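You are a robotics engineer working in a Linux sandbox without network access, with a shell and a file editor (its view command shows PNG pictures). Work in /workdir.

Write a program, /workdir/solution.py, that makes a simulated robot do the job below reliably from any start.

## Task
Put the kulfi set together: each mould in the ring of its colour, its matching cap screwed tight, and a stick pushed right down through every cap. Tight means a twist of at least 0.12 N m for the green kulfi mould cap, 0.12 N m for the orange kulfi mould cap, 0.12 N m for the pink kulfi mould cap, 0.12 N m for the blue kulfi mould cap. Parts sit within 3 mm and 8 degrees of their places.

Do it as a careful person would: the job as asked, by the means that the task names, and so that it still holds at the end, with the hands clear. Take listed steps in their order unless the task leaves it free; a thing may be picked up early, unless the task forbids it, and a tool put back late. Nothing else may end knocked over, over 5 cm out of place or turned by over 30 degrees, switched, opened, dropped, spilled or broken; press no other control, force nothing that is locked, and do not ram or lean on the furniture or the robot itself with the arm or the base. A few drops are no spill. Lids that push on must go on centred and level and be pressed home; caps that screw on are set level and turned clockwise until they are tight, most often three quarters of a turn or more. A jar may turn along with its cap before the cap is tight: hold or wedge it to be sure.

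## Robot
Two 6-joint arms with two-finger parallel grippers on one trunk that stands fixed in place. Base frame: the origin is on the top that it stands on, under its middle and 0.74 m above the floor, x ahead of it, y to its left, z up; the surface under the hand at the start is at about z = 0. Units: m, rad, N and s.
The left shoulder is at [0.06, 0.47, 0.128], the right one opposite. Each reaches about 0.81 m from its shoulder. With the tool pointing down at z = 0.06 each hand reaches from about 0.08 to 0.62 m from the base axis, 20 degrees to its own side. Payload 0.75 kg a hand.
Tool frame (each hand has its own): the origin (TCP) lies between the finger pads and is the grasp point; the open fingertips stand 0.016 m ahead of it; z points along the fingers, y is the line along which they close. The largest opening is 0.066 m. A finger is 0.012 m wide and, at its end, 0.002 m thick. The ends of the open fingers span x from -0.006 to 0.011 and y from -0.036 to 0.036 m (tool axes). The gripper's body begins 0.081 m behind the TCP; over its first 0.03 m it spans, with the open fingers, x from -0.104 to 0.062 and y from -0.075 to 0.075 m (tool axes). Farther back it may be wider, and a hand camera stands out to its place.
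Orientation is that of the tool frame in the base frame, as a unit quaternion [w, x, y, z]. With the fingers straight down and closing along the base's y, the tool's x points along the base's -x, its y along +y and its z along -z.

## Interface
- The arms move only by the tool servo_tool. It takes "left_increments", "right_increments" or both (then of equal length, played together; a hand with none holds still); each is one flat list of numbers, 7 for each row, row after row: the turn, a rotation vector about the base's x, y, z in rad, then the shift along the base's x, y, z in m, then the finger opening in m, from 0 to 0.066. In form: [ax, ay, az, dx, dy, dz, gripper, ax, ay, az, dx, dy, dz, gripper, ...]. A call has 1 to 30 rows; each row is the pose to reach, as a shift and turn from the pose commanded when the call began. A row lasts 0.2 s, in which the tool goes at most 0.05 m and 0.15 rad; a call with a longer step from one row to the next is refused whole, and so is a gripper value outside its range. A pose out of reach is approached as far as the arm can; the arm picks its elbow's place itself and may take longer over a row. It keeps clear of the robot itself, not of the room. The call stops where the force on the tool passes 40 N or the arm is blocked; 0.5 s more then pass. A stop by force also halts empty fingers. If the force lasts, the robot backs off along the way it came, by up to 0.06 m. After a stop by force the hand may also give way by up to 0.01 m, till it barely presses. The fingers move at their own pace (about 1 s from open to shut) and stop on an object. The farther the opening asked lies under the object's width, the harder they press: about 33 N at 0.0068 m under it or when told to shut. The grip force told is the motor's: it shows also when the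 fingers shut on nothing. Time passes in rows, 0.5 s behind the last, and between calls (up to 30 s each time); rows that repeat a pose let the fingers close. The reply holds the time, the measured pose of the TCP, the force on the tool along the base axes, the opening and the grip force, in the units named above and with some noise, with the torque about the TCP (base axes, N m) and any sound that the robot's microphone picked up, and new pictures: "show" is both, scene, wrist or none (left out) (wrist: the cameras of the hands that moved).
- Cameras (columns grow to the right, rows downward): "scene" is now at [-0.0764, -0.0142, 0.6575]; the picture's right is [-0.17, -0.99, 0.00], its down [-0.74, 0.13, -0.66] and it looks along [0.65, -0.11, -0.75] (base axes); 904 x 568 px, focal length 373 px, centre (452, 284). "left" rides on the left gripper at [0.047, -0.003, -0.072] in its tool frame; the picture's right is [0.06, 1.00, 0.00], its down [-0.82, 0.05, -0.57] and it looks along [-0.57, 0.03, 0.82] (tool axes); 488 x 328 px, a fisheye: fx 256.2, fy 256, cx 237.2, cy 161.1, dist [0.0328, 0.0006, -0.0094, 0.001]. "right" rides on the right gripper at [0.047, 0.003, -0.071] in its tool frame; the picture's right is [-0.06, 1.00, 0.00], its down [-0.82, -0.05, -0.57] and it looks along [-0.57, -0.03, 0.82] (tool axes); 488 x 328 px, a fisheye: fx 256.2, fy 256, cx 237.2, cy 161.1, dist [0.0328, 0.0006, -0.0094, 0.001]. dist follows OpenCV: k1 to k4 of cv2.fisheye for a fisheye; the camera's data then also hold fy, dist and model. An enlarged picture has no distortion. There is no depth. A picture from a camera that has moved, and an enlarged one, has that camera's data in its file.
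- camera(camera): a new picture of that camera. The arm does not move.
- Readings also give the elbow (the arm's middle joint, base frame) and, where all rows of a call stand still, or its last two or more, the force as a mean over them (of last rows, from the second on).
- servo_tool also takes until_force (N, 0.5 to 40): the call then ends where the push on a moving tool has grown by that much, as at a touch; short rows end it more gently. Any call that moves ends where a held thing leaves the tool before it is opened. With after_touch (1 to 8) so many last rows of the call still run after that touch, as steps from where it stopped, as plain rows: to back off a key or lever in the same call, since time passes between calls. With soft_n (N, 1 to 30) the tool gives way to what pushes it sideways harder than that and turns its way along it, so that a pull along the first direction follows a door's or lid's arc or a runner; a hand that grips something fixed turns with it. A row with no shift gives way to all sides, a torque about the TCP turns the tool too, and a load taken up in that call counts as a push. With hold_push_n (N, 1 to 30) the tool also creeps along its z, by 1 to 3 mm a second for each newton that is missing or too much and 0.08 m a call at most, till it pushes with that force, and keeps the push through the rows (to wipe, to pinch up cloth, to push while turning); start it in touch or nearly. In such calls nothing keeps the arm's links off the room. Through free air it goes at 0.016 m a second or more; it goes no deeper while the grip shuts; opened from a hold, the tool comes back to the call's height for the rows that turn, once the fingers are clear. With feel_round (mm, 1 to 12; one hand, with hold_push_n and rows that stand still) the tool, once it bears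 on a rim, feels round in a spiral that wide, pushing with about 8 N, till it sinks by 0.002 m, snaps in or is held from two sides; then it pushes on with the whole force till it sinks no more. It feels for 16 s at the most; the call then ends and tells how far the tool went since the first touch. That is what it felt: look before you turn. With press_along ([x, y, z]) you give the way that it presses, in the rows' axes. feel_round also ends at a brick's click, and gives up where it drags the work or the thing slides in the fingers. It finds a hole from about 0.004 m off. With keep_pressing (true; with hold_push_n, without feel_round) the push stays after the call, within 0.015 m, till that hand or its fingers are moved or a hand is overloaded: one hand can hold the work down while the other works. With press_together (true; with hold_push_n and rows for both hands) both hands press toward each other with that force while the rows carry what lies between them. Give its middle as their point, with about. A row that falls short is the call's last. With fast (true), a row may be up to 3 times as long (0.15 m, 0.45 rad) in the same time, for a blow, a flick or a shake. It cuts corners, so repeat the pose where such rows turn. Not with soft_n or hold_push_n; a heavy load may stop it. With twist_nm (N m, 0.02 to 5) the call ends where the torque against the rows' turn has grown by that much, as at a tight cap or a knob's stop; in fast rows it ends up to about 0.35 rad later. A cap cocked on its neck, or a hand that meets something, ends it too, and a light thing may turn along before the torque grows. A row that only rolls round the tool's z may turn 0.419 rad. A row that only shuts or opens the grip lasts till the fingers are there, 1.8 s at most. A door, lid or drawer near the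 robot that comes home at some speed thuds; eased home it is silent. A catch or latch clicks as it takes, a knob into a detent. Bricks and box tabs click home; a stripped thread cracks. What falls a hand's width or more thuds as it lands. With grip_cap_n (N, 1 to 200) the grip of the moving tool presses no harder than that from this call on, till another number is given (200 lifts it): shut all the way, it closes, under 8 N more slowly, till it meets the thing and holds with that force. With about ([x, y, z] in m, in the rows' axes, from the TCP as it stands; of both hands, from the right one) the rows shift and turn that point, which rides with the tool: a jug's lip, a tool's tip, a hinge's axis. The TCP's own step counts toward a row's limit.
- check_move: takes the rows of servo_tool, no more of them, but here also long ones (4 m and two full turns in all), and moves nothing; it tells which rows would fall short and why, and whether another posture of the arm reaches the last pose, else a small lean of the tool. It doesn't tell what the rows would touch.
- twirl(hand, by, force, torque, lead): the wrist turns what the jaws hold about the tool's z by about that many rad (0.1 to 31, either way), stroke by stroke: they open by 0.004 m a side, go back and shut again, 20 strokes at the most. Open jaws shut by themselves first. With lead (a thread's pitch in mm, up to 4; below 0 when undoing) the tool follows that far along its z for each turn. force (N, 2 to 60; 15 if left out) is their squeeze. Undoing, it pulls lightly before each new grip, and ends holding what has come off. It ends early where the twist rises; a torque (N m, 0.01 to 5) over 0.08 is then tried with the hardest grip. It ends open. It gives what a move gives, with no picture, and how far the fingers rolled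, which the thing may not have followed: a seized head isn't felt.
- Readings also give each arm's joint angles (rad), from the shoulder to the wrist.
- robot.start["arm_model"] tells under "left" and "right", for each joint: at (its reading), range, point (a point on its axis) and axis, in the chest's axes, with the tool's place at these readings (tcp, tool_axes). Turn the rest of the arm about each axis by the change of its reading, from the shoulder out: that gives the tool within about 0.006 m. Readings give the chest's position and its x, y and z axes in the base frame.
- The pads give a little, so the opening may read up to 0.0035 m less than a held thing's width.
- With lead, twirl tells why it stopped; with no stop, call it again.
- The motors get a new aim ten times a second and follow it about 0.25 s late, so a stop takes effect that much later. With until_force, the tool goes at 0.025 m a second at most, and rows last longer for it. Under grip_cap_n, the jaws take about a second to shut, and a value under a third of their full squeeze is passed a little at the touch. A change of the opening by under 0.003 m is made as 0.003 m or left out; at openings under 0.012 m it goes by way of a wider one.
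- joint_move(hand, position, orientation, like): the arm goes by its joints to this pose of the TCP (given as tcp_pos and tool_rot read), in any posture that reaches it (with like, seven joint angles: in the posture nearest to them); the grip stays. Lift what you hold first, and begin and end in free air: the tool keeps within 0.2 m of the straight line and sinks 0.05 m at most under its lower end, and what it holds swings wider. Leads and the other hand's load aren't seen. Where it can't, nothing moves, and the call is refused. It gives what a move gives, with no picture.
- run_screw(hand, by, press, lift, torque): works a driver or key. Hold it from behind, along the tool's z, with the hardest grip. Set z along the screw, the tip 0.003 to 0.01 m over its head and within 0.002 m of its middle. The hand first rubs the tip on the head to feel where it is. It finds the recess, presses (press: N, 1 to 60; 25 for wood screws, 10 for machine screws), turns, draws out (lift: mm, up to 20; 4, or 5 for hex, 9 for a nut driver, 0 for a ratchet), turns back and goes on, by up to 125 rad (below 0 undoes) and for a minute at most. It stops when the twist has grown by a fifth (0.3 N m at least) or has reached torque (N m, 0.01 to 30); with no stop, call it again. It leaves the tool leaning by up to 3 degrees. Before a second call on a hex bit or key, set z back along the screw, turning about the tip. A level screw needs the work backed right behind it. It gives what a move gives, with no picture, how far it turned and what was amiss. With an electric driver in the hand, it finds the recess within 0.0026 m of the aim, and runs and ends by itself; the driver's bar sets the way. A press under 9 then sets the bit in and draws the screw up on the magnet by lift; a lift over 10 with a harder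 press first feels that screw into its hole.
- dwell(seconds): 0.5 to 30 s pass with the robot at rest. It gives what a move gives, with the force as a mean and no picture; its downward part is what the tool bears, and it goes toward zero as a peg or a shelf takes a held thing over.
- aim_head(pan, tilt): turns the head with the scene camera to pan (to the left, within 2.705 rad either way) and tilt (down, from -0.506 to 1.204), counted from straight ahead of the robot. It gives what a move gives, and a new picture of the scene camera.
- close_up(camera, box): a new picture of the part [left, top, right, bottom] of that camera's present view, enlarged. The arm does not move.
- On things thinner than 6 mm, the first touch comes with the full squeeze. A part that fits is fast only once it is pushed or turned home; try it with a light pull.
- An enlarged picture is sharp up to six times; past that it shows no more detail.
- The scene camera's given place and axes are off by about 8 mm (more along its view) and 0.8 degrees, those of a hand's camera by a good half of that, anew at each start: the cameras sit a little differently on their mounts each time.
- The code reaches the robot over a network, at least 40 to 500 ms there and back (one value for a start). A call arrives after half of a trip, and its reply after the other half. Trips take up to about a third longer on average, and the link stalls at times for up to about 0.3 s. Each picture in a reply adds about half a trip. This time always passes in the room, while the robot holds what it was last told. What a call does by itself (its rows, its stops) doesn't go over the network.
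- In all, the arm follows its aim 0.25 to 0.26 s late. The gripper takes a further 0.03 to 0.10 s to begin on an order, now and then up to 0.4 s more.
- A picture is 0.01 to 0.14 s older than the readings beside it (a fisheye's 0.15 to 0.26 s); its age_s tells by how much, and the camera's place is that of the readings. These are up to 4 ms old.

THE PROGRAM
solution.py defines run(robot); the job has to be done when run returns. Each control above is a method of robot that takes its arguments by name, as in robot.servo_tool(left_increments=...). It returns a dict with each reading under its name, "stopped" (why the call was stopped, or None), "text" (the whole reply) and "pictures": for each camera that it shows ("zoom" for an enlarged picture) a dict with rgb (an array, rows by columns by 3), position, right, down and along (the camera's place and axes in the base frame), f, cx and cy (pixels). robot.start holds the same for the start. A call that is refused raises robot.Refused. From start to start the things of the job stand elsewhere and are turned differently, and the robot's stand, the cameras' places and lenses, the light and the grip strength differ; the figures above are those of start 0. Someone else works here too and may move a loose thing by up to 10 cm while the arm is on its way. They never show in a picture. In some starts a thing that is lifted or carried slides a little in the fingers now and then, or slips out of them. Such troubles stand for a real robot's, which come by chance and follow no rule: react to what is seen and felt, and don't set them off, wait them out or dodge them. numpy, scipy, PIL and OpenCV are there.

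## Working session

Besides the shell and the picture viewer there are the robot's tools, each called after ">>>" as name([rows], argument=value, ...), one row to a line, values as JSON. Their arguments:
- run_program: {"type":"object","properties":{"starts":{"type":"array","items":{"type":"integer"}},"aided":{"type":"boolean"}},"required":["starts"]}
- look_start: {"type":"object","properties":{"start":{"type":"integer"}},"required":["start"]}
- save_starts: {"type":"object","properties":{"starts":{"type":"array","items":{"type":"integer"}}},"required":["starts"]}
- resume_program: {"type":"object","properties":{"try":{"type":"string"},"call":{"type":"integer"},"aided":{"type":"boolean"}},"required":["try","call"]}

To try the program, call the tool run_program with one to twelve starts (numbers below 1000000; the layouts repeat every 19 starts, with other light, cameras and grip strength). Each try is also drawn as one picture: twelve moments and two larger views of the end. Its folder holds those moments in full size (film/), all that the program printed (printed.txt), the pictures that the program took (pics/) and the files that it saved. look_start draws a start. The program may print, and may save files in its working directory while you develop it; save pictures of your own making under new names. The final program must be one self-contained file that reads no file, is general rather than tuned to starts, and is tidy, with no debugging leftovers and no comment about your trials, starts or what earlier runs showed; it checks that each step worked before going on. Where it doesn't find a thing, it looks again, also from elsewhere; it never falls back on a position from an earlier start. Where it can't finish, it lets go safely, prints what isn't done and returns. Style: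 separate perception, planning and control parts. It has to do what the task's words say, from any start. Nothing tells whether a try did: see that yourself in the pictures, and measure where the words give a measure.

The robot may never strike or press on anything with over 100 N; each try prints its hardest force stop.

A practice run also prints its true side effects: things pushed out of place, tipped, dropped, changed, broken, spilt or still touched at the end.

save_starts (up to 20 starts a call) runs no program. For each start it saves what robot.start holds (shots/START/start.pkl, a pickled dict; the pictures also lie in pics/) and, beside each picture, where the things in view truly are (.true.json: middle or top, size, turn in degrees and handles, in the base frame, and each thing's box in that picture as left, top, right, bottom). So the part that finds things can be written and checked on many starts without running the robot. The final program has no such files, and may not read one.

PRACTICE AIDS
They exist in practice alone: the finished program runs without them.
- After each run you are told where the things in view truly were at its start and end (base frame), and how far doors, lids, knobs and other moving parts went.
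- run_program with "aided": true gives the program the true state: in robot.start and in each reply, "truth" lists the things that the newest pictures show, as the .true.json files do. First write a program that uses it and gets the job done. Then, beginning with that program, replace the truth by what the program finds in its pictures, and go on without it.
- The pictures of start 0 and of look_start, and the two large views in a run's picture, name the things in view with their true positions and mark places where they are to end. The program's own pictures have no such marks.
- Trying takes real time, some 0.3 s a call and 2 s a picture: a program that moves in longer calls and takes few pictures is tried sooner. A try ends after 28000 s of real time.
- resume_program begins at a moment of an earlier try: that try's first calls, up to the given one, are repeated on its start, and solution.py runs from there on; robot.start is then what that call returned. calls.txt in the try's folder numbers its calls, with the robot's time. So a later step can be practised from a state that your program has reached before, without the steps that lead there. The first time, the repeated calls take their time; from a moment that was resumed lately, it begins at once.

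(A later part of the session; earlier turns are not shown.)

```bash
cd /workdir; for d in runs/026_start*; do echo $d; grep -E "in hand.* cap| opening 0.0203|  ring |DO fit_cap" $d/printed.txt | awk '/DO fit_cap/{f=1} f' | cut -c1-150 | head -12; done | head -90
```

```text
runs/026_start20
#245 ==== DO fit_cap green t 386.4 real 1476
#258   in hand left green cap pad [-0.4  0.2  9.8] lean (-1.2, -0.4) gap 0.0512
#262   in hand left green cap pad [-0.3  0.2  9.7] lean (-1.4, -0.3) gap 0.0512
#279   in hand right green cap pad [ 1.6  0.  10.3] lean (-0.8, 1.1) gap 0.0515
#283   in hand right green cap pad [ 1.6 -0.1 10.5] lean (-1.2, 0.1) gap 0.0515
#283   ring green shift [-0.9  1.   2.4]
#283   opening 0.0203 score 0.55 [ 272.5 -111.6  108.3] [-1.6  1.8  0. ]
#337 ==== DO fit_cap orange t 555.4 real 2068
#350   in hand right orange cap pad [ 2.  -0.1 10.5] lean (-1.4, 0.5) gap 0.0497
#355   in hand right orange cap pad [ 1.9 -0.1 10.4] lean (-0.7, 0.6) gap 0.0497
#355   ring orange shift [0.1 1.4 1.4]
#355   opening 0.0203 score 0.44 [297.6 -36.8 107.3] [-0.4 -0.6  0. ]
runs/026_start22
#264 ==== DO fit_cap green t 493.0 real 1790
#276   in hand left green cap pad [ 2.2 -0.   9.8] lean (0.3, -0.9) gap 0.0497
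#281   in hand left green cap pad [ 2.1  0.3 10.1] lean (-0.5, 0.2) gap 0.0497
#281   ring green shift [ 0.9 -0.3  1.4]
#281   opening 0.0203 score 0.55 [384.4  84.5 109.6] [0.4 0.4 0. ]
#337 ==== DO fit_cap orange t 637.1 real 2359
#349   in hand right orange cap pad [ 2.1  0.2 11.6] lean (-1.9, 0.3) gap 0.0516
#353   in hand right orange cap pad [ 2.2  0.2 11.7] lean (-2.3, 0.2) gap 0.0516
#371   in hand left orange cap pad [1.6 0.1 8.5] lean (1.3, -0.5) gap 0.0513
#376   in hand left orange cap pad [1.6 0.3 9. ] lean (-0.3, 0.8) gap 0.0513
#376   ring orange shift [0.1 0.  1.3]
#376   opening 0.0203 score 0.49 [372.5   3.5 108.9] [-1.  -1.6  0. ]
runs/026_start25
#263 ==== DO fit_cap orange t 557.1 real 1912
#279   in hand right orange cap pad [ 3.3  0.1 11.6] lean (-17.5, 0.2) gap 0.0515
#284   in hand right orange cap pad [ 3.1  0.1 11.8] lean (-17.3, 0.4) gap 0.0515
#303   in hand right orange cap pad [2.3 0.2 9.8] lean (-1.2, 0.5) gap 0.0493
#307   in hand right orange cap pad [2.2 0.1 9.6] lean (-0.1, -0.2) gap 0.0493
#307   ring orange shift [0.9 1.6 0.6]
#307   opening 0.0203 score 0.53 [ 330.9 -166.9  100.1] [-1.  -0.2  0. ]
#358 ==== DO fit_cap pink t 751.5 real 2701
#371   in hand right pink cap pad [ 1.6 -0.   9.9] lean (-0.9, -0.0) gap 0.049
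#375   in hand right pink cap pad [ 1.4 -0.2  9.9] lean (-0.6, -0.4) gap 0.049
#375   ring pink shift [1.9 2.5 0.9]
#375   opening 0.0203 score 0.48 [363.7 -91.6 100.1] [-1.4  1.   0. ]
runs/026_start27
#308 ==== DO fit_cap green t 566.8 real 1986
#320   in hand left green cap pad [ 1.6 -0.   9.9] lean (-1.6, -0.6) gap 0.0494
#325   in hand left green cap pad [1.6 0.2 9.9] lean (-1.7, 0.6) gap 0.0494
#325   ring green shift [ 0.  -2.6  1.1]
#325   opening 0.0203 score 0.59 [415.9  38.5  99.1] [-0.2 -0.2  0. ]
#387 ==== DO fit_cap orange t 717.2 real 2686
#400   in hand right orange cap pad [ 3.2 -0.2 11.7] lean (-2.5, 0.4) gap 0.0516
#405   in hand right orange cap pad [ 2.8 -0.5 11.8] lean (-1.4, -0.4) gap 0.0516
#405   ring orange shift [ 0.4  2.4 -1.1]
#405   opening 0.0203 score 0.23 [408.7 -36.5  95.9] [ 0.2 -0.4  0. ]
#457 ==== DO fit_cap orange t 858.1 real 3346
#484 ==== DO fit_cap pink t 901.8 real 3520
runs/026_start31
#244 ==== DO fit_cap green t 383.2 real 1511
#257   in hand left green cap pad [-0.1 -0.1  9.7] lean (-1.7, -0.4) gap 0.051
#261   in hand left green cap pad [-0.2  0.1  9.8] lean (-2.0, 1.0) gap 0.051
#261   ring green shift [0.1 0.  1.6]
#261   opening 0.0203 score 0.57 [248.2 119.5 114.7] [1.8 0.8 0. ]
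#316 ==== DO fit_cap orange t 517.5 real 1997
#328   in hand right orange cap pad [ 0.3 -0.1  9.2] lean (-1.3, 0.3) gap 0.0502
#333   in hand right orange cap pad [ 0.  -0.2  9.2] lean (-0.6, 0.1) gap 0.0502
#333   ring orange shift [-0.6 -0.2  0.8]
#333   opening 0.0203 score 0.41 [246.   36.7 113.9] [ 0.6 -1.8  0. ]
#377 ==== DO fit_cap orange t 621.0 real 2445
#406 ==== DO fit_cap pink t 669.7 real 2663
runs/026_start33
#299 ==== DO fit_cap green t 566.3 real 1976
#311   in hand left green cap pad [ 2.4  0.  10.3] lean (-1.6, -1.0) gap 0.0514
#315   in hand left green cap pad [ 2.3  0.2 10.6] lean (-1.9, -0.3) gap 0.0514
#315   ring green shift [ 0.6 -1.   0.4]
#315   opening 0.0203 score 0.53 [391.9  24.4 111.2] [-1.   2.6  0. ]
#376 ==== DO fit_cap orange t 718.1 real 2667
#389   in hand right orange cap pad [-0.2 -0.2  9.8] lean (-0.8, 0.7) gap 0.0515
#394   in hand right orange cap pad [-0.4 -0.2  9.9] lean (-0.1, 1.0) gap 0.0515
#394   ring orange shift [ 2.4  0.4 -0. ]
#394   opening 0.0203 score 0.54 [387.9 -56.9 111.5] [-1.  -0.2  0. ]
#467 ==== DO fit_cap pink t 885.8 real 3452
#481   in hand right pink cap pad [ 1.2 -0.1 11.9] lean (-1.5, 1.0) gap 0.0514
runs/026_start34
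#275 ==== DO fit_cap green t 466.1 real 1755
#287   in hand left green cap pad [ 2.8 -0.1 10.2] lean (-2.1, -0.8) gap 0.0508
#291   in hand left green cap pad [ 2.7  0.1 10.3] lean (-2.1, 0.1) gap 0.0508
#291   ring green shift [ 1.5 -0.6  1.1]
#291   opening 0.0203 score 0.46 [290.7  25.4 115.5] [-0.8  1.6  0. ]
#352 ==== DO fit_cap orange t 609.2 real 2344
#364   in hand right orange cap pad [ 1.2 -0.  10.6] lean (-0.5, 0.5) gap 0.0516
#369   in hand right orange cap pad [ 0.9 -0.1 10.7] lean (0.2, 0.6) gap 0.0516
#369   ring orange shift [0.3 0.1 0.5]
#369   opening 0.0203 score 0.36 [290.9 -55.4 114.8] [-0.4  0.2  0. ]
#414 ==== DO fit_cap pink t 729.6 real 2948
```

```bash
cd /workdir; cat src/20_view.py src/30_find.py
```

```text
# ======================================================================================
# Perception: cameras, outlines and model fits
# ======================================================================================


def squared_up(axes):
    u, _, vt = np.linalg.svd(np.array(axes).T)
    return u @ vt


def stated_pose(picture):
    return Pose(picture["position"], squared_up([picture["right"], picture["down"], picture["along"]]))


class View:
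    """A white-balanced picture together with the model of the camera that took it."""

    def __init__(self, picture, pose, cast=1.0):
        self.pose = pose
        self.rgb = cv2.GaussianBlur((picture["rgb"] / 255.0 / cast).astype(np.float32), (0, 0), 0.7)
        self.hsv = cv2.cvtColor(self.rgb, cv2.COLOR_RGB2HSV)
        self.size = np.array(self.rgb.shape[1::-1])
        self.focal = np.array([picture["f"], picture.get("fy", picture["f"])])
        self.centre = np.array([picture["cx"], picture["cy"]]) - 0.5
        self.fisheye = np.array(picture["dist"]) if picture.get("model") == "fisheye" else None
        self._edges = {}

    def _bend(self, t):
        return t * (1 + sum(k * t ** (2 * i + 2) for i, k in enumerate(self.fisheye)))

    def project(self, points):
        c = self.pose.inverse() @ points
        if self.fisheye is None:
            flat = c[..., :2] / np.maximum(c[..., 2:], 1e-3)
        else:
            off_axis = np.arctan2(np.linalg.norm(c[..., :2], axis=-1, keepdims=True), c[..., 2:])
            flat = unit(c[..., :2]) * self._bend(np.minimum(off_axis, 1.5))
        return flat * self.focal + self.centre

    def rays(self, pixels):
        flat = (np.asarray(pixels, float) - self.centre) / self.focal
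        if self.fisheye is None:
            rays = np.concatenate([flat, np.ones_like(flat[..., :1])], -1)
        else:
            t = radius = np.linalg.norm(flat, axis=-1, keepdims=True)
            for _ in range(6):
                t = t - (self._bend(t) - radius)
            rays = np.concatenate([unit(flat) * np.sin(t), np.cos(t)], -1)
        return unit(rays) @ self.pose.R.T

    def on_level(self, pixels, z):
        """Where the rays through these pixels meet the level z (far away if they don't)."""
        rays = self.rays(pixels)
        return self.pose.p + rays * (z - self.pose.p[2]) / np.minimum(rays[..., 2:], -1e-3)

    def shows(self, points, margin=0):
        pixels = self.project(points)
        return np.all((pixels >= margin) & (pixels <= self.size - 1 - margin), axis=-1)

    def box_around(self, points):
        """The part of the picture to enlarge so as to see these points."""
        pixels = np.clip(self.project(points), 0, self.size)
        shape = self.size if self.fisheye is None else np.full(2, self.size[1])
        size = shape * np.clip(((np.ptp(pixels, axis=0) + 12) / shape).max(), 0.2, 1)
        corner = np.clip((pixels.min(0) + pixels.max(0) - size) / 2, 0, self.size - size)
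        return [int(v) for v in (*corner, *(corner + size))]

    def mask(self, colour):
        hue, saturation, value = np.moveaxis(self.hsv, -1, 0)
        off = np.abs((hue - HUES[colour] + 180) % 360 - 180)
        spread, least, most = {"green": (35, 0.25, 1), "orange": (16, 0.56, 1), "pink": (20, 0.27, 1),
                               "blue": (20, 0.33, 1), "wood": (9, 0.24, 0.6)}[colour]
        chosen = (off < spread) & (saturation > least) & (saturation <= most) & (saturation * value > 0.07)
        return cv2.morphologyEx(chosen.astype(np.uint8), cv2.MORPH_OPEN, np.ones((2, 2), np.uint8))

    def edges(self, colour):
        """Rays through the borders of a colour's patches, and the outward normals there."""
        if colour not in self._edges:
            self._edges[colour] = self._find_edges(colour)
        return self._edges[colour]

    def _find_edges(self, colour):
        pixels, normals = [np.zeros((0, 2))], [np.zeros((0, 2))]
        for contour in cv2.findContours(self.mask(colour), cv2.RETR_LIST, cv2.CHAIN_APPROX_NONE)[0]:
            line = contour[:, 0].astype(float)
            if len(line) >= 16:
                tangent = unit(np.roll(line, -3, 0) - np.roll(line, 3, 0))
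                pixels.append(line)
                normals.append(tangent[:, ::-1] * [-1, 1])
        pixels, normals = np.concatenate(pixels), np.concatenate(normals)
        inside = np.all((pixels > 3) & (pixels < self.size - 4), axis=1)
        pixels, normals = pixels[inside][:30000], normals[inside][:30000]
        if len(pixels):
            pixels = self._sharpen(colour, pixels, normals)
        rays = self.rays(pixels)
        return rays, unit(self.rays(pixels + normals) - rays)

    def _sharpen(self, colour, pixels, normals):
        """Move edge pixels to where the colour's strength falls fastest."""
        pure = cv2.cvtColor(np.float32([[[HUES[colour], 1, 1]]]), cv2.COLOR_HSV2RGB)[0, 0]
        strength = self.rgb @ (pure - pure.mean())
        steps = np.arange(-3, 4.5, 0.5)
        probes = (pixels[:, None] + normals[:, None] * steps[:, None]).astype(np.float32)
        profile = cv2.remap(strength, probes[..., 0], probes[..., 1], cv2.INTER_LINEAR)
        fall = np.maximum(-np.diff(profile, axis=1), 0)
        weight = np.maximum(fall - 0.5 * fall.max(1, keepdims=True), 0) + 1e-9
        return pixels + normals * (weight @ (steps[1:] - 0.25) / weight.sum(1))[:, None]

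    def silhouette(self, solid, pose):
        picture = np.zeros(self.size[::-1], np.uint8)
        for piece in solid:
            pixels = np.clip(self.project(pose @ rim_points([piece])), -2000, 3000)
            cv2.fillConvexPoly(picture, cv2.convexHull(np.int32(pixels * 8)), 1, shift=3)
        return picture


def rim_points(solid, count=24):
    a = np.linspace(0, 2 * math.pi, count, endpoint=False)
    circle = np.stack([np.cos(a), np.sin(a), 0 * a], -1)
    return np.concatenate([circle * r + UP * h for r, h in np.reshape(solid, (-1, 2))])


def outline_gap(eye, rays, solid, pose):
    """How far rays pass outside a solid's outline, with the outline's normal and point there."""
    axis, index = pose.axis, np.arange(len(rays))
    cos = rays @ axis
    upward = unit(axis - cos[:, None] * rays + 1e-9)
    sideways = np.cross(rays, upward)
    sideways *= np.where(sideways @ (eye - pose.p) < 0, -1, 1)[:, None]
    u, v, sin, cos = (a[:, None] for a in (sideways @ (eye - pose.p), upward @ (eye - pose.p), upward @ axis, cos))
    gaps, normals, points = [], [], []
    for r0, h0, r1, h1 in solid:
        bearing = np.zeros(len(rays))
        for span in math.pi / 2 / 6.0 ** np.arange(4):
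            tried = bearing[:, None] + span * np.linspace(-1, 1, 13)
            nu, nv = np.cos(tried), np.sin(tried)
            width = np.hypot(nu, cos * nv)
            gap = u * nu + v * nv - np.maximum(h0 * sin * nv + r0 * width, h1 * sin * nv + r1 * width)
            bearing = tried[index, gap.argmax(1)]
        normal = sideways * np.cos(bearing)[:, None] + upward * np.sin(bearing)[:, None]
        radial, tangent = unit(normal - np.outer(normal @ axis, axis)), np.cross(rays, normal)
        first, edge = pose.p + h0 * axis + r0 * radial, (h1 - h0) * axis + (r1 - r0) * radial
        share = ((eye - first) * tangent).sum(1) / ((edge * tangent).sum(1) + 1e-12)
        gaps.append(gap.max(1))
        normals.append(normal)
        points.append(first + np.clip(share, 0, 1)[:, None] * edge)
    nearest = np.argmin(gaps, 0)
    return tuple(np.array(a)[nearest, index] for a in (gaps, normals, points))


class Part:
    """A solid of one colour within a rigid model; a hole has the colour outside it."""

    def __init__(self, colour, solid, place=Pose(), hole=False):
        self.colour, self.solid, self.place, self.sign = colour, solid, place, -1 if hole else 1

    def misfit(self, view, rays, outward, pose):
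        gap, normal, point = outline_gap(view.pose.p, rays, self.solid, pose @ self.place)
        facing = self.sign * (normal * outward).sum(1) > 0.6
        return np.where(facing, gap, 1.0), normal, point


class Fit:
    """Fits a rigid model of coloured parts to the colour edges in one or more views.

    `loose` gives the spread of the guess in shift and turn along `axes`; `gate` how far from
    the guessed outline an edge may lie. `support` is the matched length of outline.
    """

    def __init__(self, views, parts, guess, loose, gate, axes=np.eye(3)):
        self.pose, self.support, self.information = guess, 0.0, np.zeros((6, 6))
        sets = [s for view in views for part in parts for s in self._nearby(view, part, gate)]
        if not sets:
            return
        fine = max(0.0003, min(pixel for *_, pixel, _ in sets))
        both = np.kron(np.eye(2), axes)
        prior = both / np.square(loose) @ both.T
        for scale in np.r_[np.geomspace(max(gate, fine), fine, 9), fine, fine, fine]:
            information, pull, self.support = np.zeros((6, 6)), np.zeros(6), 0.0
            for view, part, rays, outward, pixel, stride in sets:
                gap, normal, point = part.misfit(view, rays, outward, self.pose)
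                width = 2 * max(scale, pixel)
                weight = np.maximum(1 - (gap / width) ** 2, 0) ** 2
                self.support += (np.abs(gap) < width / 2).sum() * pixel * stride
                slope = np.c_[normal, np.cross(point - self.pose.p, normal)]
                weighted = slope.T * weight * min(1.0, pixel * stride / 0.002) / (width / 4) ** 2
                information += weighted @ slope
                pull += weighted @ gap
            step = np.linalg.solve(information + prior, pull + prior @ self.pose.step_to(guess))
            self.pose, self.information = self.pose.nudged(step), information

    def _nearby(self, view, part, gate):
        rays, outward = view.edges(part.colour)
        rims = self.pose @ part.place @ rim_points(part.solid, 4)
        middle = rims.mean(0)
        miss = np.linalg.norm(np.cross(rays, middle - view.pose.p), axis=1)
        near = np.flatnonzero(miss < np.linalg.norm(rims - middle, axis=1).max() + 2 * gate)
        stride = 1 + len(near) // 400
        near = near[::stride]
        if len(near) > 5:
            yield view, part, rays[near], outward[near], length(middle - view.pose.p) / view.focal[0], stride


def spread(shift, height, tilt, spin=1e-3):
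    return np.array([shift, shift, height, tilt, tilt, spin])


def stand_parts(origin=0.0):
    places = {colour: Pose(ring_offset(colour) - origin) for colour in COLOURS}
    return [Part(c, solid, places[c], solid is RING_HOLE) for c in COLOURS for solid in (RING, RING_HOLE)]


def colour_cast(picture):
    """The tint that a camera gives to the grey of the table and the white of the stand."""
    pixels = picture["rgb"][::3, ::3].reshape(-1, 3) + 1.0
    level = pixels.mean(1)
    pixels = pixels[(level > 0.6 * np.median(level)) & (pixels.max(1) < 245)]
    return np.median(pixels / pixels.mean(1, keepdims=True), 0)


# ======================================================================================
# Perception: finding the things
# ======================================================================================


def sample(view, image, points, order=0):
    """The picture's values at these points of the room (nan outside it)."""
    return map_coordinates(image, np.moveaxis(view.project(points), -1, 0)[::-1], float, order, cval=np.nan)


def level_grid(xs, ys):
    return np.stack(np.meshgrid(xs, ys, [0.0]), -1).reshape(-1, 1, 3)


def patches(view, mask, level, least, most):
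    """The connected patches over the table whose area (m^2, at that level) is in range."""
    count, labels, stats, middles = cv2.connectedComponentsWithStats(mask)
    for i in range(1, count):
        point = view.on_level(middles[i], level)
        area = stats[i, cv2.CC_STAT_AREA] * (length(point - view.pose.p) / view.focal[0]) ** 2
        if least < area < most and on_table(point):
            yield middles[i], labels == i


def find_stand(view):
    """The middle of the stand's top, with x along its rings, or None."""
    masks = {c: view.mask(c) for c in COLOURS}
    spots = [(c, view.on_level(middle, STAND_TOP)) for c in COLOURS
             for middle, _ in patches(view, masks[c], STAND_TOP, 4e-4, 8e-3)]
    paint, margin = rim_points([(0.0286, 0, 0.0286, 0)], 12), rim_points([(0.039, 0, 0.039, 0)], 12)
    ranked = []
    for (c0, p0), (c1, p1) in itertools.combinations(spots, 2):
        pitch = ring_offset(c1)[0] - ring_offset(c0)[0]
        if c0 != c1 and abs(length(p1 - p0) - pitch) < 0.02:
            R = yawed(math.atan2(p1[1] - p0[1], p1[0] - p0[0]))
            guess = Pose((p0 + p1 - R @ (ring_offset(c0) + ring_offset(c1))) / 2, R)
            score = sum(np.nansum(sample(view, masks[c], guess @ (paint + ring_offset(c))))
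                        - np.nansum(sample(view, masks[c], guess @ (margin + ring_offset(c)))) for c in COLOURS)
            ranked.append((score, guess))
    ranked.sort(key=lambda entry: -entry[0])
    fits = [Fit([view], stand_parts(), guess, spread(0.02, 0.004, 0.01, 0.1), 0.015) for _, guess in ranked[:3]]
    best = max(fits, key=lambda fit: fit.support, default=None)
    if not best or best.support < 0.3:
        return None
    middle, heading = view.on_level(view.project(best.pose.p), STAND_TOP), best.pose.R[:, 0]
    return Pose(middle, yawed(math.atan2(heading[1], heading[0])))


def hidden(view, colour):
    """Where the robot or a thing of another colour is in the way."""
    dark = view.hsv[..., 2] < 0.45 * np.median(view.hsv[::8, ::8, 2])
    return (dark | (view.hsv[..., 1] > 0.3)) & (view.mask(colour) == 0)


def likeness(view, thing, patch):
    """How well a thing's silhouette matches a patch; what other things hide counts for little."""
    silhouette = view.silhouette(thing.solid, thing.pose) > 0
    missing = silhouette & ~patch
    excused = 0.6 * np.count_nonzero(missing & hidden(view, thing.colour))
    return np.count_nonzero(patch & silhouette) / (np.count_nonzero(patch | silhouette) - excused)


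def refit(views, thing, loose, gate, pivot=None, axes=np.eye(3)):
    """The thing as it is seen near where it is expected, and the length of outline matched."""
    pivot = Pose(UP * (BULK[thing.kind] if pivot is None else pivot))
    fit = Fit(views, [Part(thing.colour, thing.solid, pivot.inverse())], thing.pose @ pivot, loose, gate, axes)
    return thing.at(fit.pose @ pivot.inverse()), fit.support


def confirm(views, thing, loose, gate, pivot=None, axes=np.eye(3)):
    """The pose in which a thing is seen near where it is expected, or None if it isn't there."""
    seen, support = refit(views, thing, loose, gate, pivot, axes)
    view = views[0]
    silhouette = view.silhouette(seen.solid, seen.pose) > 0
    shown = np.count_nonzero(silhouette & (view.mask(thing.colour) > 0))
    visible = np.count_nonzero(silhouette & ~hidden(view, thing.colour))
    return seen.pose if support > 0.025 and shown > 0.7 * visible else None


def confirm_ring(view, stand, colour):
    """How far from its expected place a ring of the stand is seen, or None if it isn't there."""
    guess = stand @ Pose(ring_offset(colour))
    fit = Fit([view], stand_parts(ring_offset(colour)), guess, spread(0.01, 0.002, 1e-4, 0.01), 0.008)
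    paint = fit.pose @ rim_points([(0.0286, 0, 0.0286, 0)], 24)
    shown, covered = (np.nansum(sample(view, image, paint)) for image in (view.mask(colour), hidden(view, colour) * 1))
    return fit.pose.p - guess.p if fit.support > 0.045 and shown > 0.8 * (view.shows(paint).sum() - covered) else None


def find_opening(view, guess, radius, within=0.009):
    """The middle of a level, round opening near a guess (a lit rim round a hollow), or None."""
    steps = np.arange(-within, within, 0.0002)
    middles, circle = guess + level_grid(steps, steps), rim_points([(1, 0, 1, 0)])[:24]
    brightness, scores = view.rgb.mean(2), []
    for size in radius + np.array([-0.0004, 0, 0.0004]):
        rim, hollow = (sample(view, brightness, middles + circle * (size + way * 0.0007), 1) for way in (1, -1))
        scores.append(np.nansum(np.tanh(2 * (rim - hollow) / (rim + hollow + 0.02)), axis=1) / len(circle))
    scores = np.max(scores, 0)
    return middles[scores.argmax(), 0] if scores.max() > 0.22 else None


def find_stick_ends(view, stick):
    """The pose of a held stick from where its two ends are seen, or None.

    The hand's camera looks almost along the stick, so its sides alone say little about its tip.
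    """
    eye, radius, span = view.pose.p, STICK[0][0], STICK_LENGTH
    first = unit(stick.pose.p - eye)
    second = unit(stick.pose.axis - (stick.pose.axis @ first) * first)
    reach = angle(first, stick.pose @ (UP * span) - eye)
    angles = np.arange(-0.12, reach + 0.25, 0.0005)
    rays = np.outer(np.cos(angles), first) + np.outer(np.sin(angles), second)
    colours = np.stack([sample(view, view.rgb[..., k], eye + rays, 1) for k in range(3)], -1) + 0.004
    tints = colours / colours.sum(1, keepdims=True)
    off = np.linalg.norm(tints - np.nanmedian(tints[(angles > 0.15 * reach) & (angles < 0.6 * reach)], 0), axis=1)
    evidence = np.cumsum(np.nan_to_num(np.maximum(0.095 - off, -0.05), nan=-0.05))
    last = np.argmax(evidence - np.minimum.accumulate(evidence))
    ends = []
    for index, inward, guess in ((evidence[:last + 1].argmin(), 1, 0), (last, -1, span)):
        sight = stick.pose @ (UP * guess) - eye
        bearing = angles[index] + inward * radius * abs(unit(sight) @ stick.pose.axis) / length(sight)
        ends.append(first * math.cos(bearing) + second * math.sin(bearing))
    across = np.cross(np.cross(first, second), stick.pose.axis)
    top = ends[1] * ((stick.pose.p - eye) @ across) / (ends[1] @ across)
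    aside = length(np.cross(top, ends[0]))
    tip = ends[0] * (top @ ends[0] + math.sqrt(max(span ** 2 - aside ** 2, 0)))
    pose = Pose(eye + tip, swing(stick.pose.axis, top - tip) @ stick.pose.R)
    return pose if length(pose.p - stick.pose.p) < 0.025 else None


def resting_spread(thing):
    """How a thing that rests on the table may differ from a guess."""
    if thing.lying:
        return spread(0.015, 0.001, 0.04, 0.3)
    return spread(0.006 if thing.kind == "stick" else 0.015, 0.001, 0.004)


def unexplained(view, colour, known):
    """The mask of a colour, less the silhouettes of the known things."""
    mask = view.mask(colour)
    for thing in known:
        if thing.colour == colour:
            mask = mask & (1 - cv2.dilate(view.silhouette(thing.solid, thing.pose), np.ones((5, 5), np.uint8)))
    return mask


def find_loose(view, colour, known):
    """The mould and the cap of a colour, if they rest on the table."""
    found = {}
    for middle, patch in patches(view, unexplained(view, colour, known), 0.02, 6e-4, 8e-3):
        readings = []
        for kind in ("mould", "cap"):
            rests = [Thing(kind, colour, pose) for pose in resting_poses(kind)]
            usual, *others = [r.at(r.pose + (view.on_level(middle, r.middle[2]) - r.middle)) for r in rests]
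            for guess in [usual] + sorted(others, key=lambda other: -likeness(view, other, patch))[:2]:
                thing = refit([view], guess, resting_spread(guess), 0.012)[0]
                readings.append((likeness(view, thing, patch) - 0.04 * (guess is not usual), thing))
        score, thing = max(readings, key=lambda entry: entry[0])
        if score > max(0.62, found.get(thing.kind, (0,))[0]):
            found[thing.kind] = score, thing
    return [thing for _, thing in found.values()]


def long_axis(points):
    """The pose of the smallest rectangle round points on the table, x along it, and its sides."""
    corners = cv2.boxPoints(cv2.minAreaRect(np.float32(points[:, :2])))
    short, long = sorted(np.diff(corners[:3], axis=0), key=length)
    return Pose([*corners.mean(0), 0], yawed(math.atan2(long[1], long[0]))), length(long), length(short)


def find_block(view):
    """The middle of the footprint of the brown block that holds the sticks, or None."""
    hue, saturation, _ = np.moveaxis(view.hsv, -1, 0)
    brown = ((np.abs(hue - 22) < 9) & (saturation > 0.33) & (saturation < 0.66)).astype(np.uint8)
    brown = cv2.morphologyEx(brown, cv2.MORPH_OPEN, np.ones((3, 3), np.uint8))
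    brown = cv2.morphologyEx(brown, cv2.MORPH_CLOSE, np.ones((7, 7), np.uint8))
    for middle, patch in sorted(patches(view, brown, 0.02, 0.003, 0.02), key=lambda entry: -entry[1].sum()):
        filled = cv2.fillConvexPoly(0 * brown, cv2.convexHull(cv2.findNonZero(patch.astype(np.uint8))), 1)
        steps = np.arange(-0.11, 0.11, 0.002)
        feet = view.on_level(middle, 0.02) * LEVEL + level_grid(steps, steps)
        feet = feet[np.all(sample(view, filled, feet + np.outer([0.002, 0.034], UP)) == 1, axis=1), 0]
        if len(feet) > 500:
            return long_axis(feet)[0]
    return None


def find_standing_sticks(view, block):
    """The sticks that stand in the block."""
    wood = cv2.dilate(view.mask("wood"), np.ones((3, 3), np.uint8))
    feet = block @ level_grid(np.arange(-0.08, 0.08, 0.002), np.arange(-0.024, 0.025, 0.002))

    def share(heights):
        return np.nan_to_num(sample(view, wood, feet + np.outer(heights, UP))).mean(1)

    score = share(np.linspace(0.04, 0.147, 24)) + 0.5 * share(np.linspace(0.135, 0.149, 6))
    score -= 0.7 * share(np.linspace(0.155, 0.17, 6)) + 0.2 * share(np.linspace(0.015, 0.03, 6))
    sticks = []
    while score.max() > 0.95 and len(sticks) < len(COLOURS):
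        foot = feet[score.argmax(), 0]
        guess = Pose(foot + UP * (STICK_TOP - STICK_LENGTH))
        fit = Fit([view], [Part("wood", STICK)], guess, spread(0.005, 0.0005, 0.02), 0.004)
        sticks.append(Thing("stick", "wood", fit.pose))
        sight = unit((foot - view.pose.p) * LEVEL)
        score[np.abs(np.cross(sight, feet[:, 0] - foot)[:, 2]) < 0.012] = 0
    return sticks


def find_lying_sticks(view, known):
    """The sticks that lie on the table."""
    sticks = []
    for _, patch in patches(view, unexplained(view, "wood", known), 0.003, 2.5e-4, 2e-3):
        place, long, short = long_axis(view.on_level(np.argwhere(patch)[:, ::-1], 0.003))
        if 0.6 * STICK_LENGTH < long < 1.15 * STICK_LENGTH and short < 0.014:
            sticks.append(Thing("stick", "wood", place @ resting_poses("stick")[0]))
    return sticks


def find_stick_top(view, hole):
    """How far above the hole of a cap the wood of a stick reaches."""
    heights, side = np.arange(0.008, STICK_LENGTH, 0.001), unit(np.cross(UP, hole - view.pose.p))
    fan = hole + heights[:, None, None] * (UP + np.outer(np.linspace(-0.09, 0.09, 7), side))
    wood = np.nan_to_num(sample(view, view.mask("wood"), fan)).max(1)
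    return heights[np.cumsum(wood - 0.5).argmax()]


def find_stack(view, colour, mould, cap):
    """For each kind of part that a ring holds, its shift from its home as it is seen; None if unclear.

    `mould` and `cap` are the home poses at that ring.
    """
    mouth, hole, home = mould @ (UP * MOUTH), cap @ (UP * BOSS_TOP), np.zeros(3)
    if np.nanmean(sample(view, view.mask(colour), mouth + rim_points([(0.012, 0, 0.016, 0)]))) < 0.6:
        return {}
    stick = find_stick_top(view, hole)
    if stick > 0.025:
        return {"mould": home, "cap": home, "stick": UP * max(stick - 0.003 - (STICK_LENGTH - STICK_DEPTH), 0)}
    seen = find_opening(view, mouth, MOUTH_HOLE)
    if seen is not None:
        return {"mould": seen - mouth}
    seen = find_opening(view, hole, BOSS_HOLE)
    return None if seen is None else {"mould": home, "cap": seen - hole}


def find_leaflet(view, stand):
    """The middle of the leaflet's footprint, with x pointing away from its reader."""
    light = cv2.blur(view.rgb.min(2), (3, 3))
    corners = stand @ (np.array(list(itertools.product((-0.18, 0.18), (-0.06, 0.06), (-STAND_TOP, 0)))))
    cv2.fillConvexPoly(light, cv2.convexHull(np.int32(view.project(corners))), float("nan"))
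    slope = np.array([LEAFLET_FOOT, 0, LEAFLET_HEIGHT])
    foot = np.outer(np.linspace(-0.48, 0.48, 20) * LEAFLET_WIDTH, Y) - X * LEAFLET_FOOT
    side = np.outer(np.linspace(0.03, 0.8, 10), slope) - X * LEAFLET_FOOT
    inner, outer = ([foot + slope * 0.03 * s] + [side + Y * k * (LEAFLET_WIDTH / 2 - 0.008 * s) for k in (-1, 1)]
                    for s in (1, -1))
    grid = level_grid(np.arange(0.3, 0.8, 0.008), np.arange(-0.4, 0.4, 0.008))
    best = (-np.inf, None)
    for yaw in np.radians(np.arange(-30, 31, 3)):
        inside, outside = (sample(view, light, grid + np.concatenate(p) @ yawed(yaw).T) for p in (inner, outer))
        score = np.nansum(np.clip((inside - outside) / (inside + outside + 1e-6), -0.2, 0.2), axis=1)
        if score.max() > best[0]:
            best = score.max(), Pose(grid[score.argmax(), 0], yawed(yaw))
    return best[1] if best[0] > 2.5 else None


def find_fingertips(views):
    """Pixels of the outer corners of the two open fingertips, from views of one hand's camera.

    The fingers are what stays dark while the background changes.
    """
    value = cv2.resize(np.max([v.hsv[..., 2] for v in views], 0), None, fx=4, fy=4, interpolation=cv2.INTER_CUBIC)
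    height, width = value.shape
    corners = []
    for side, left in ((-1, 0), (1, width // 2)):
        half = value[:, left:left + width // 2]
        dark, light = np.percentile(half[height // 6:2 * height // 3], [12, 50])
        _, labels, stats, _ = cv2.connectedComponentsWithStats((half < dark + 0.4 * (light - dark)).astype(np.uint8))
        rows, columns = np.nonzero(labels == 1 + stats[1:, cv2.CC_STAT_AREA].argmax())
        forward = -side * 0.5 * columns - 0.87 * rows
        tip = forward > forward.max() - 2
        corners.append((np.array([columns[tip].mean() + left, rows[tip].mean()]) + 0.5) / 4 - 0.5)
    return np.array(corners)
```

```bash
cd /workdir; ls -d runs/027*; d=runs/027_start21; [ -d $d ] || d=$(ls -d runs/027* | head -1); awk '/DO fit_cap/{f=1} f' $d/printed.txt | cut -c1-210 | head -70
```

```text
runs/027_start19
runs/027_start21
runs/027_start23
runs/027_start29
runs/027_start30
runs/027_start32
runs/027_start35
runs/027_start36
runs/027_start56
runs/027_start63
runs/027_start65
runs/027_start66
#268 ==== DO fit_cap green t 460.7 real 2001
#272   see green cap OK moved [-0.6 -1.6 -1.1] turn 0.0 sup 0.15 share 1.00 err ([2.2, -6.3, -2.9], 'tilt', 0.2, 0)
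#275   see green cap OK moved [0.  0.1 0.9] turn 0.1 sup 0.14 share 1.00 err ([2.2, -6.2, -2.0], 'tilt', 0.2, 0)
#278 grasped left green cap pad [ 1.6 -0.   9.6] lean (0.3, -0.0) gap 0.05 q [-0.55  0.19  2.1  -0.    0.86 -0.07] lead [ -6.3 -18.1   1.8  -1.9  -5.7  -0.8] est [ -6.2  -9.4  -6.5 -23.4   7.4  -3.6]
#281   see green cap OK moved [ 0.5 -0.2  0.6] turn 2.6 sup 0.14 share 0.99 err ([2.4, -6.9, -1.9], 'tilt', 1.8, 0)
#281   in hand left green cap pad [1.1 0.1 9. ] lean (-2.2, -0.4) gap 0.05
#285   see green cap OK moved [-0.2  0.1 -0.2] turn 1.2 sup 0.11 share 0.99 err ([-1.8, -6.0, -2.2], 'tilt', 2.6, 0)
#285   in hand left green cap pad [0.9 0.2 9.2] lean (-2.5, 0.7) gap 0.05
#285   ring green OK shift [ 0.  -0.2  0.9] sup 0.205 48.0 48 0.0
#285   mouth miss [ 0.8  1.5 32.8] true (array([ 2.,  0., 97.]), 0, 0)
#289   see green cap OK moved [ 0.1 -0.   0. ] turn 0.3 sup 0.10 share 1.00 err ([-1.8, -6.9, -2.0], 'tilt', 2.9, 0)
#289   in hand left green cap pad [1.  0.2 9.2] lean (-2.8, 0.7) gap 0.05
#289   ring green OK shift [-0.1 -0.4  0.6] sup 0.188 48.0 48 0.0
#289   mouth miss [-0.2 -0.1  6.2] true (array([ 1., -1., 70.]), 0, 0)
#289   trim 0.2
#290   sink 14.2 z 124.6 xy [381.4  89.6] q6 -2.80 F [-3.2  4.   3.5] T [-0.09 -0.05  0.01] gap 0.05 tip [381.3  89.3 106.9]
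#292   see green cap OK moved [ 0.8 -2.   0.9] turn 11.7 sup 0.07 share 0.99 err ([-0.5, -8.9, -1.1], 'tilt', 15.5, 6)
#292   in hand left green cap pad [3.2 0.1 8.2] lean (-14.4, 0.7) gap 0.05
#292   ring green OK shift [ 0.1 -0.4  1.1] sup 0.191 48.0 48 0.0
#292   mouth miss [ 0.1 -1.1 -5. ] true (array([ 1., -3., 58.]), 6, 0)
#302   trim 0.6
#303   sink 18.8 z 135.1 xy [383.1  88.4] q6 -2.79 F [-0.1  1.1  5.6] T [ 0.01  0.07 -0.02] gap 0.0377 tip 
#304   press 14 z 135.1 xy [383.1  88.3] q6 -2.79 F [-1.9  3.2 13.9] T [-0.05  0.05  0.  ] gap 0.0377
#307 twisted green cap (14,) False z 132.6 xy [383.9  86.7] q6 2.80 F [0.5 0.9 4. ] T [ 0.04  0.07 -0.04] gap 0.0348
#312   trim 1.0
#313   sink 16.4 z 132.8 xy [381.5  89.6] q6 -2.79 F [-1.4  1.3  4.1] T [ 0.03  0.04 -0.03] gap 0.0348 tip 
#315   press 29 z 132.7 xy [381.5  89.6] q6 -2.79 F [ 0.8 -1.6 30.3] T [-0.21 -0.05  0.02] gap 0.0348
#318 twisted green cap (29, 0.16) False z 130.3 xy [388.9  90.4] q6 2.79 F [ 1.5 -2.5  5.8] T [ 0.02  0.12 -0.05] gap 0.0348
#323   trim 0.2
#324   sink 15.8 z 130.5 xy [382.1  89. ] q6 -2.79 F [-2.4  2.5  1.3] T [ 0.02 -0.01  0.  ] gap 0.0348 tip 
#327   press 29 z 130.3 xy [382.2  88.9] q6 -2.79 F [ 1.4 -0.9 31.1] T [-0.18  0.01  0.02] gap 0.0348
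   # 328 servo_tool ['stopped in row 3 (left hand): the torque grew by the amount asked; the commanded pose is now the measured one']
#328 twisted green cap (29, 0.16) True z 130.5 xy [382.5  88.6] q6 -2.72 F [-1.6  2.5 -0.8] T [-0.05 -0.07 -0.03] gap 0.0348
#332   trim 0.5
#333   sink 14.3 z 131.3 xy [382.2  88.9] q6 -2.79 F [-0.8  0.3  1.3] T [ 0.   -0.03  0.08] gap 0.0348 tip 
#336   press 29 z 130.1 xy [382.3  88.9] q6 -2.79 F [ 1.2 -2.  28. ] T [-0.1   0.13  0.  ] gap 0.0348
   # 337 servo_tool ['stopped in row 3 (left hand): the torque grew by the amount asked; the commanded pose is now the measured one']
#337 twisted green cap (29, 0.16) True z 130.4 xy [381.2  89.4] q6 -2.61 F [-1.2  1.8  0.4] T [ 0.01 -0.02 -0.08] gap 0.0348
#339 checkpoint 339
#342   stand [368.  -28.3  68. ] -96.6
#342   headopening 0.0203 score 0.11 [375.1  95.7 112. ] [-6.6  4.8  0. ]
#342   headopening 0.005 score 0.51 [382.9  91.7 121.5] [1.2 0.8 0. ]
#342   stack green {'mould': [0.0, 0.0, 0.0], 'cap': [1.2, 0.8, 0.0]}
#342   headopening 0.0203 score 0.59 [372.1  10.5 112. ] [-0.4 -1.   0. ]
#342   stack orange {'mould': [-0.4, -1.0, 0.0]}
#342   headopening 0.0203 score 0.55 [362.8 -67.8 112. ] [-0.6  0.2  0. ]
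#342   stack pink {'mould': [-0.6, 0.2, 0.0]}
#342   headopening 0.0203 score 0.60 [ 355.2 -148.1  112. ] [ 1.  -0.6  0. ]
#342   stack blue {'mould': [1.0, -0.6, 0.0]}
#343 parts ['ws^206,40', 'ws^219,75', 'ws^192,6', 'ws^180,-26', 'oc^227,-316', 'pc^331,-338', 'bc^264,348'] done 5 fitted 5 leaflet [620. -64.   0.] [0.614, -0.048, 0.133] block [199.   27.1   0. ]
#343 ==== DO fit_cap orange t 598.3 real 2825
#347   see orange cap OK moved [-1.1  0.7 -1.1] turn 0.0 sup 0.15 share 1.00 err ([-7.0, -4.9, -3.2], 'tilt', 0.2, 0)
#350   see orange cap OK moved [0.  0.3 0.6] turn 0.1 sup 0.14 share 1.00 err ([-6.9, -4.6, -2.6], 'tilt', 0.1, 0)
#353 grasped right orange cap pad [ 3.   0.  11.5] lean (-9.5, 0.1) gap 0.0514 q [ 0.74 -0.01  2.38  0.01  0.95  0.04] lead [10.1 -5.5  1.8  8.7 -2.3  8.3] est [10.9 -2.3  0.3 49.8 -1.8  3.7]
#356   see orange cap OK moved [0.5 0.5 0.9] turn 1.9 sup 0.14 share 0.99 err ([-6.3, -5.4, -1.9], 'tilt', 1.5, 0)
#356   in hand right orange cap pad [ 2.4  0.  10.6] lean (-11.1, 1.2) gap 0.0514
#356 put_down [100. 120.   0.]
#360   see orange cap OK moved [-0.1 -0.1 -0.3] turn 1.2 sup 0.13 share 0.99 err ([-1.0, -4.3, -3.2], 'tilt', 0.9, 1)
#360   in hand right orange cap pad [ 2.3 -0.1 10.8] lean (-11.8, 0.2) gap 0.0514
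#365 releasing orange cap [ 99.8 119.9  -1.9] tilt 0.3 z 16.8 xy [101.2 115.7] q6 2.68 F [-0.1 -1.7 -1.3] T [0.   0.   0.05] gap 0.0514
#367 released right
#374   see orange cap NO moved [0. 0. 0.] turn 0.0 sup 0.00 share 0.00 err ([-48.0, -27.0, 0.2], 'tilt', 0.0, 0)
#374 (setback in) fit_cap grasp ['fit_cap', 'start_cap', 'fetch', 'pick_up', 'grasp']
Setback: the orange cap is not where it was
#374 withdraw
#379 checkpoint 379
#380   stand [368.  -28.3  68. ] -96.6
#380   headopening 0.0203 score 0.10 [375.5  95.9 112. ] [-6.2  5.   0. ]
#380   headopening 0.005 score 0.50 [382.9  91.7 121.5] [1.2 0.8 0. ]
#380   stack green {'mould': [0.0, 0.0, 0.0], 'cap': [1.2, 0.8, 0.0]}
```

```bash
cd /workdir; grep -rl "0.419\|0\.41\b" dev src_bak* 2>/dev/null | head
```

```text
dev/cal.pkl
```

```bash
cd /workdir; python - <<'E'
import glob,re,collections
res=[]
for d in sorted(glob.glob('runs/02[67]_start*')):
    cur=None
    for l in open(d+'/printed.txt'):
        if 'DO fit_cap' in l: cur=[]; res.append((d[5:],l.split()[4],cur))
        m=re.match(r'#\d+ twisted \w+ cap \((.*?)\) (True|False) z ([\d.]+) xy \[(.*?)\] q6 (-?[\d.]+)',l)
        if m and cur is not None: cur.append((m[1],m[2],float(m[5])))
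tot=[]
for d,c,s in res:
    if s and s[0][0].startswith('14'):
        t=5.6
        for f,ok,q in s:
            t+=q+2.8
            if ok=='True': break
        tot.append(round(t,1))
print(sorted(tot))
E
```

```text
[11.2, 11.2, 11.5, 11.5, 13.7, 13.9, 13.9, 14.0, 14.0, 14.1, 14.2, 14.3, 14.5, 14.5, 14.6, 14.6, 14.7, 14.7, 14.8, 15.0, 15.0, 15.1, 15.1, 15.9, 16.3, 16.5, 16.8, 16.8, 16.8, 16.8, 16.8, 16.8, 16.8, 16.8, 16.9, 16.9, 16.9, 16.9, 16.9, 16.9, 16.9, 17.0, 17.0, 17.0, 17.0, 17.0, 17.1, 17.1, 17.1, 17.3, 17.8, 18.0, 18.1, 18.7, 20.7, 23.7]
```

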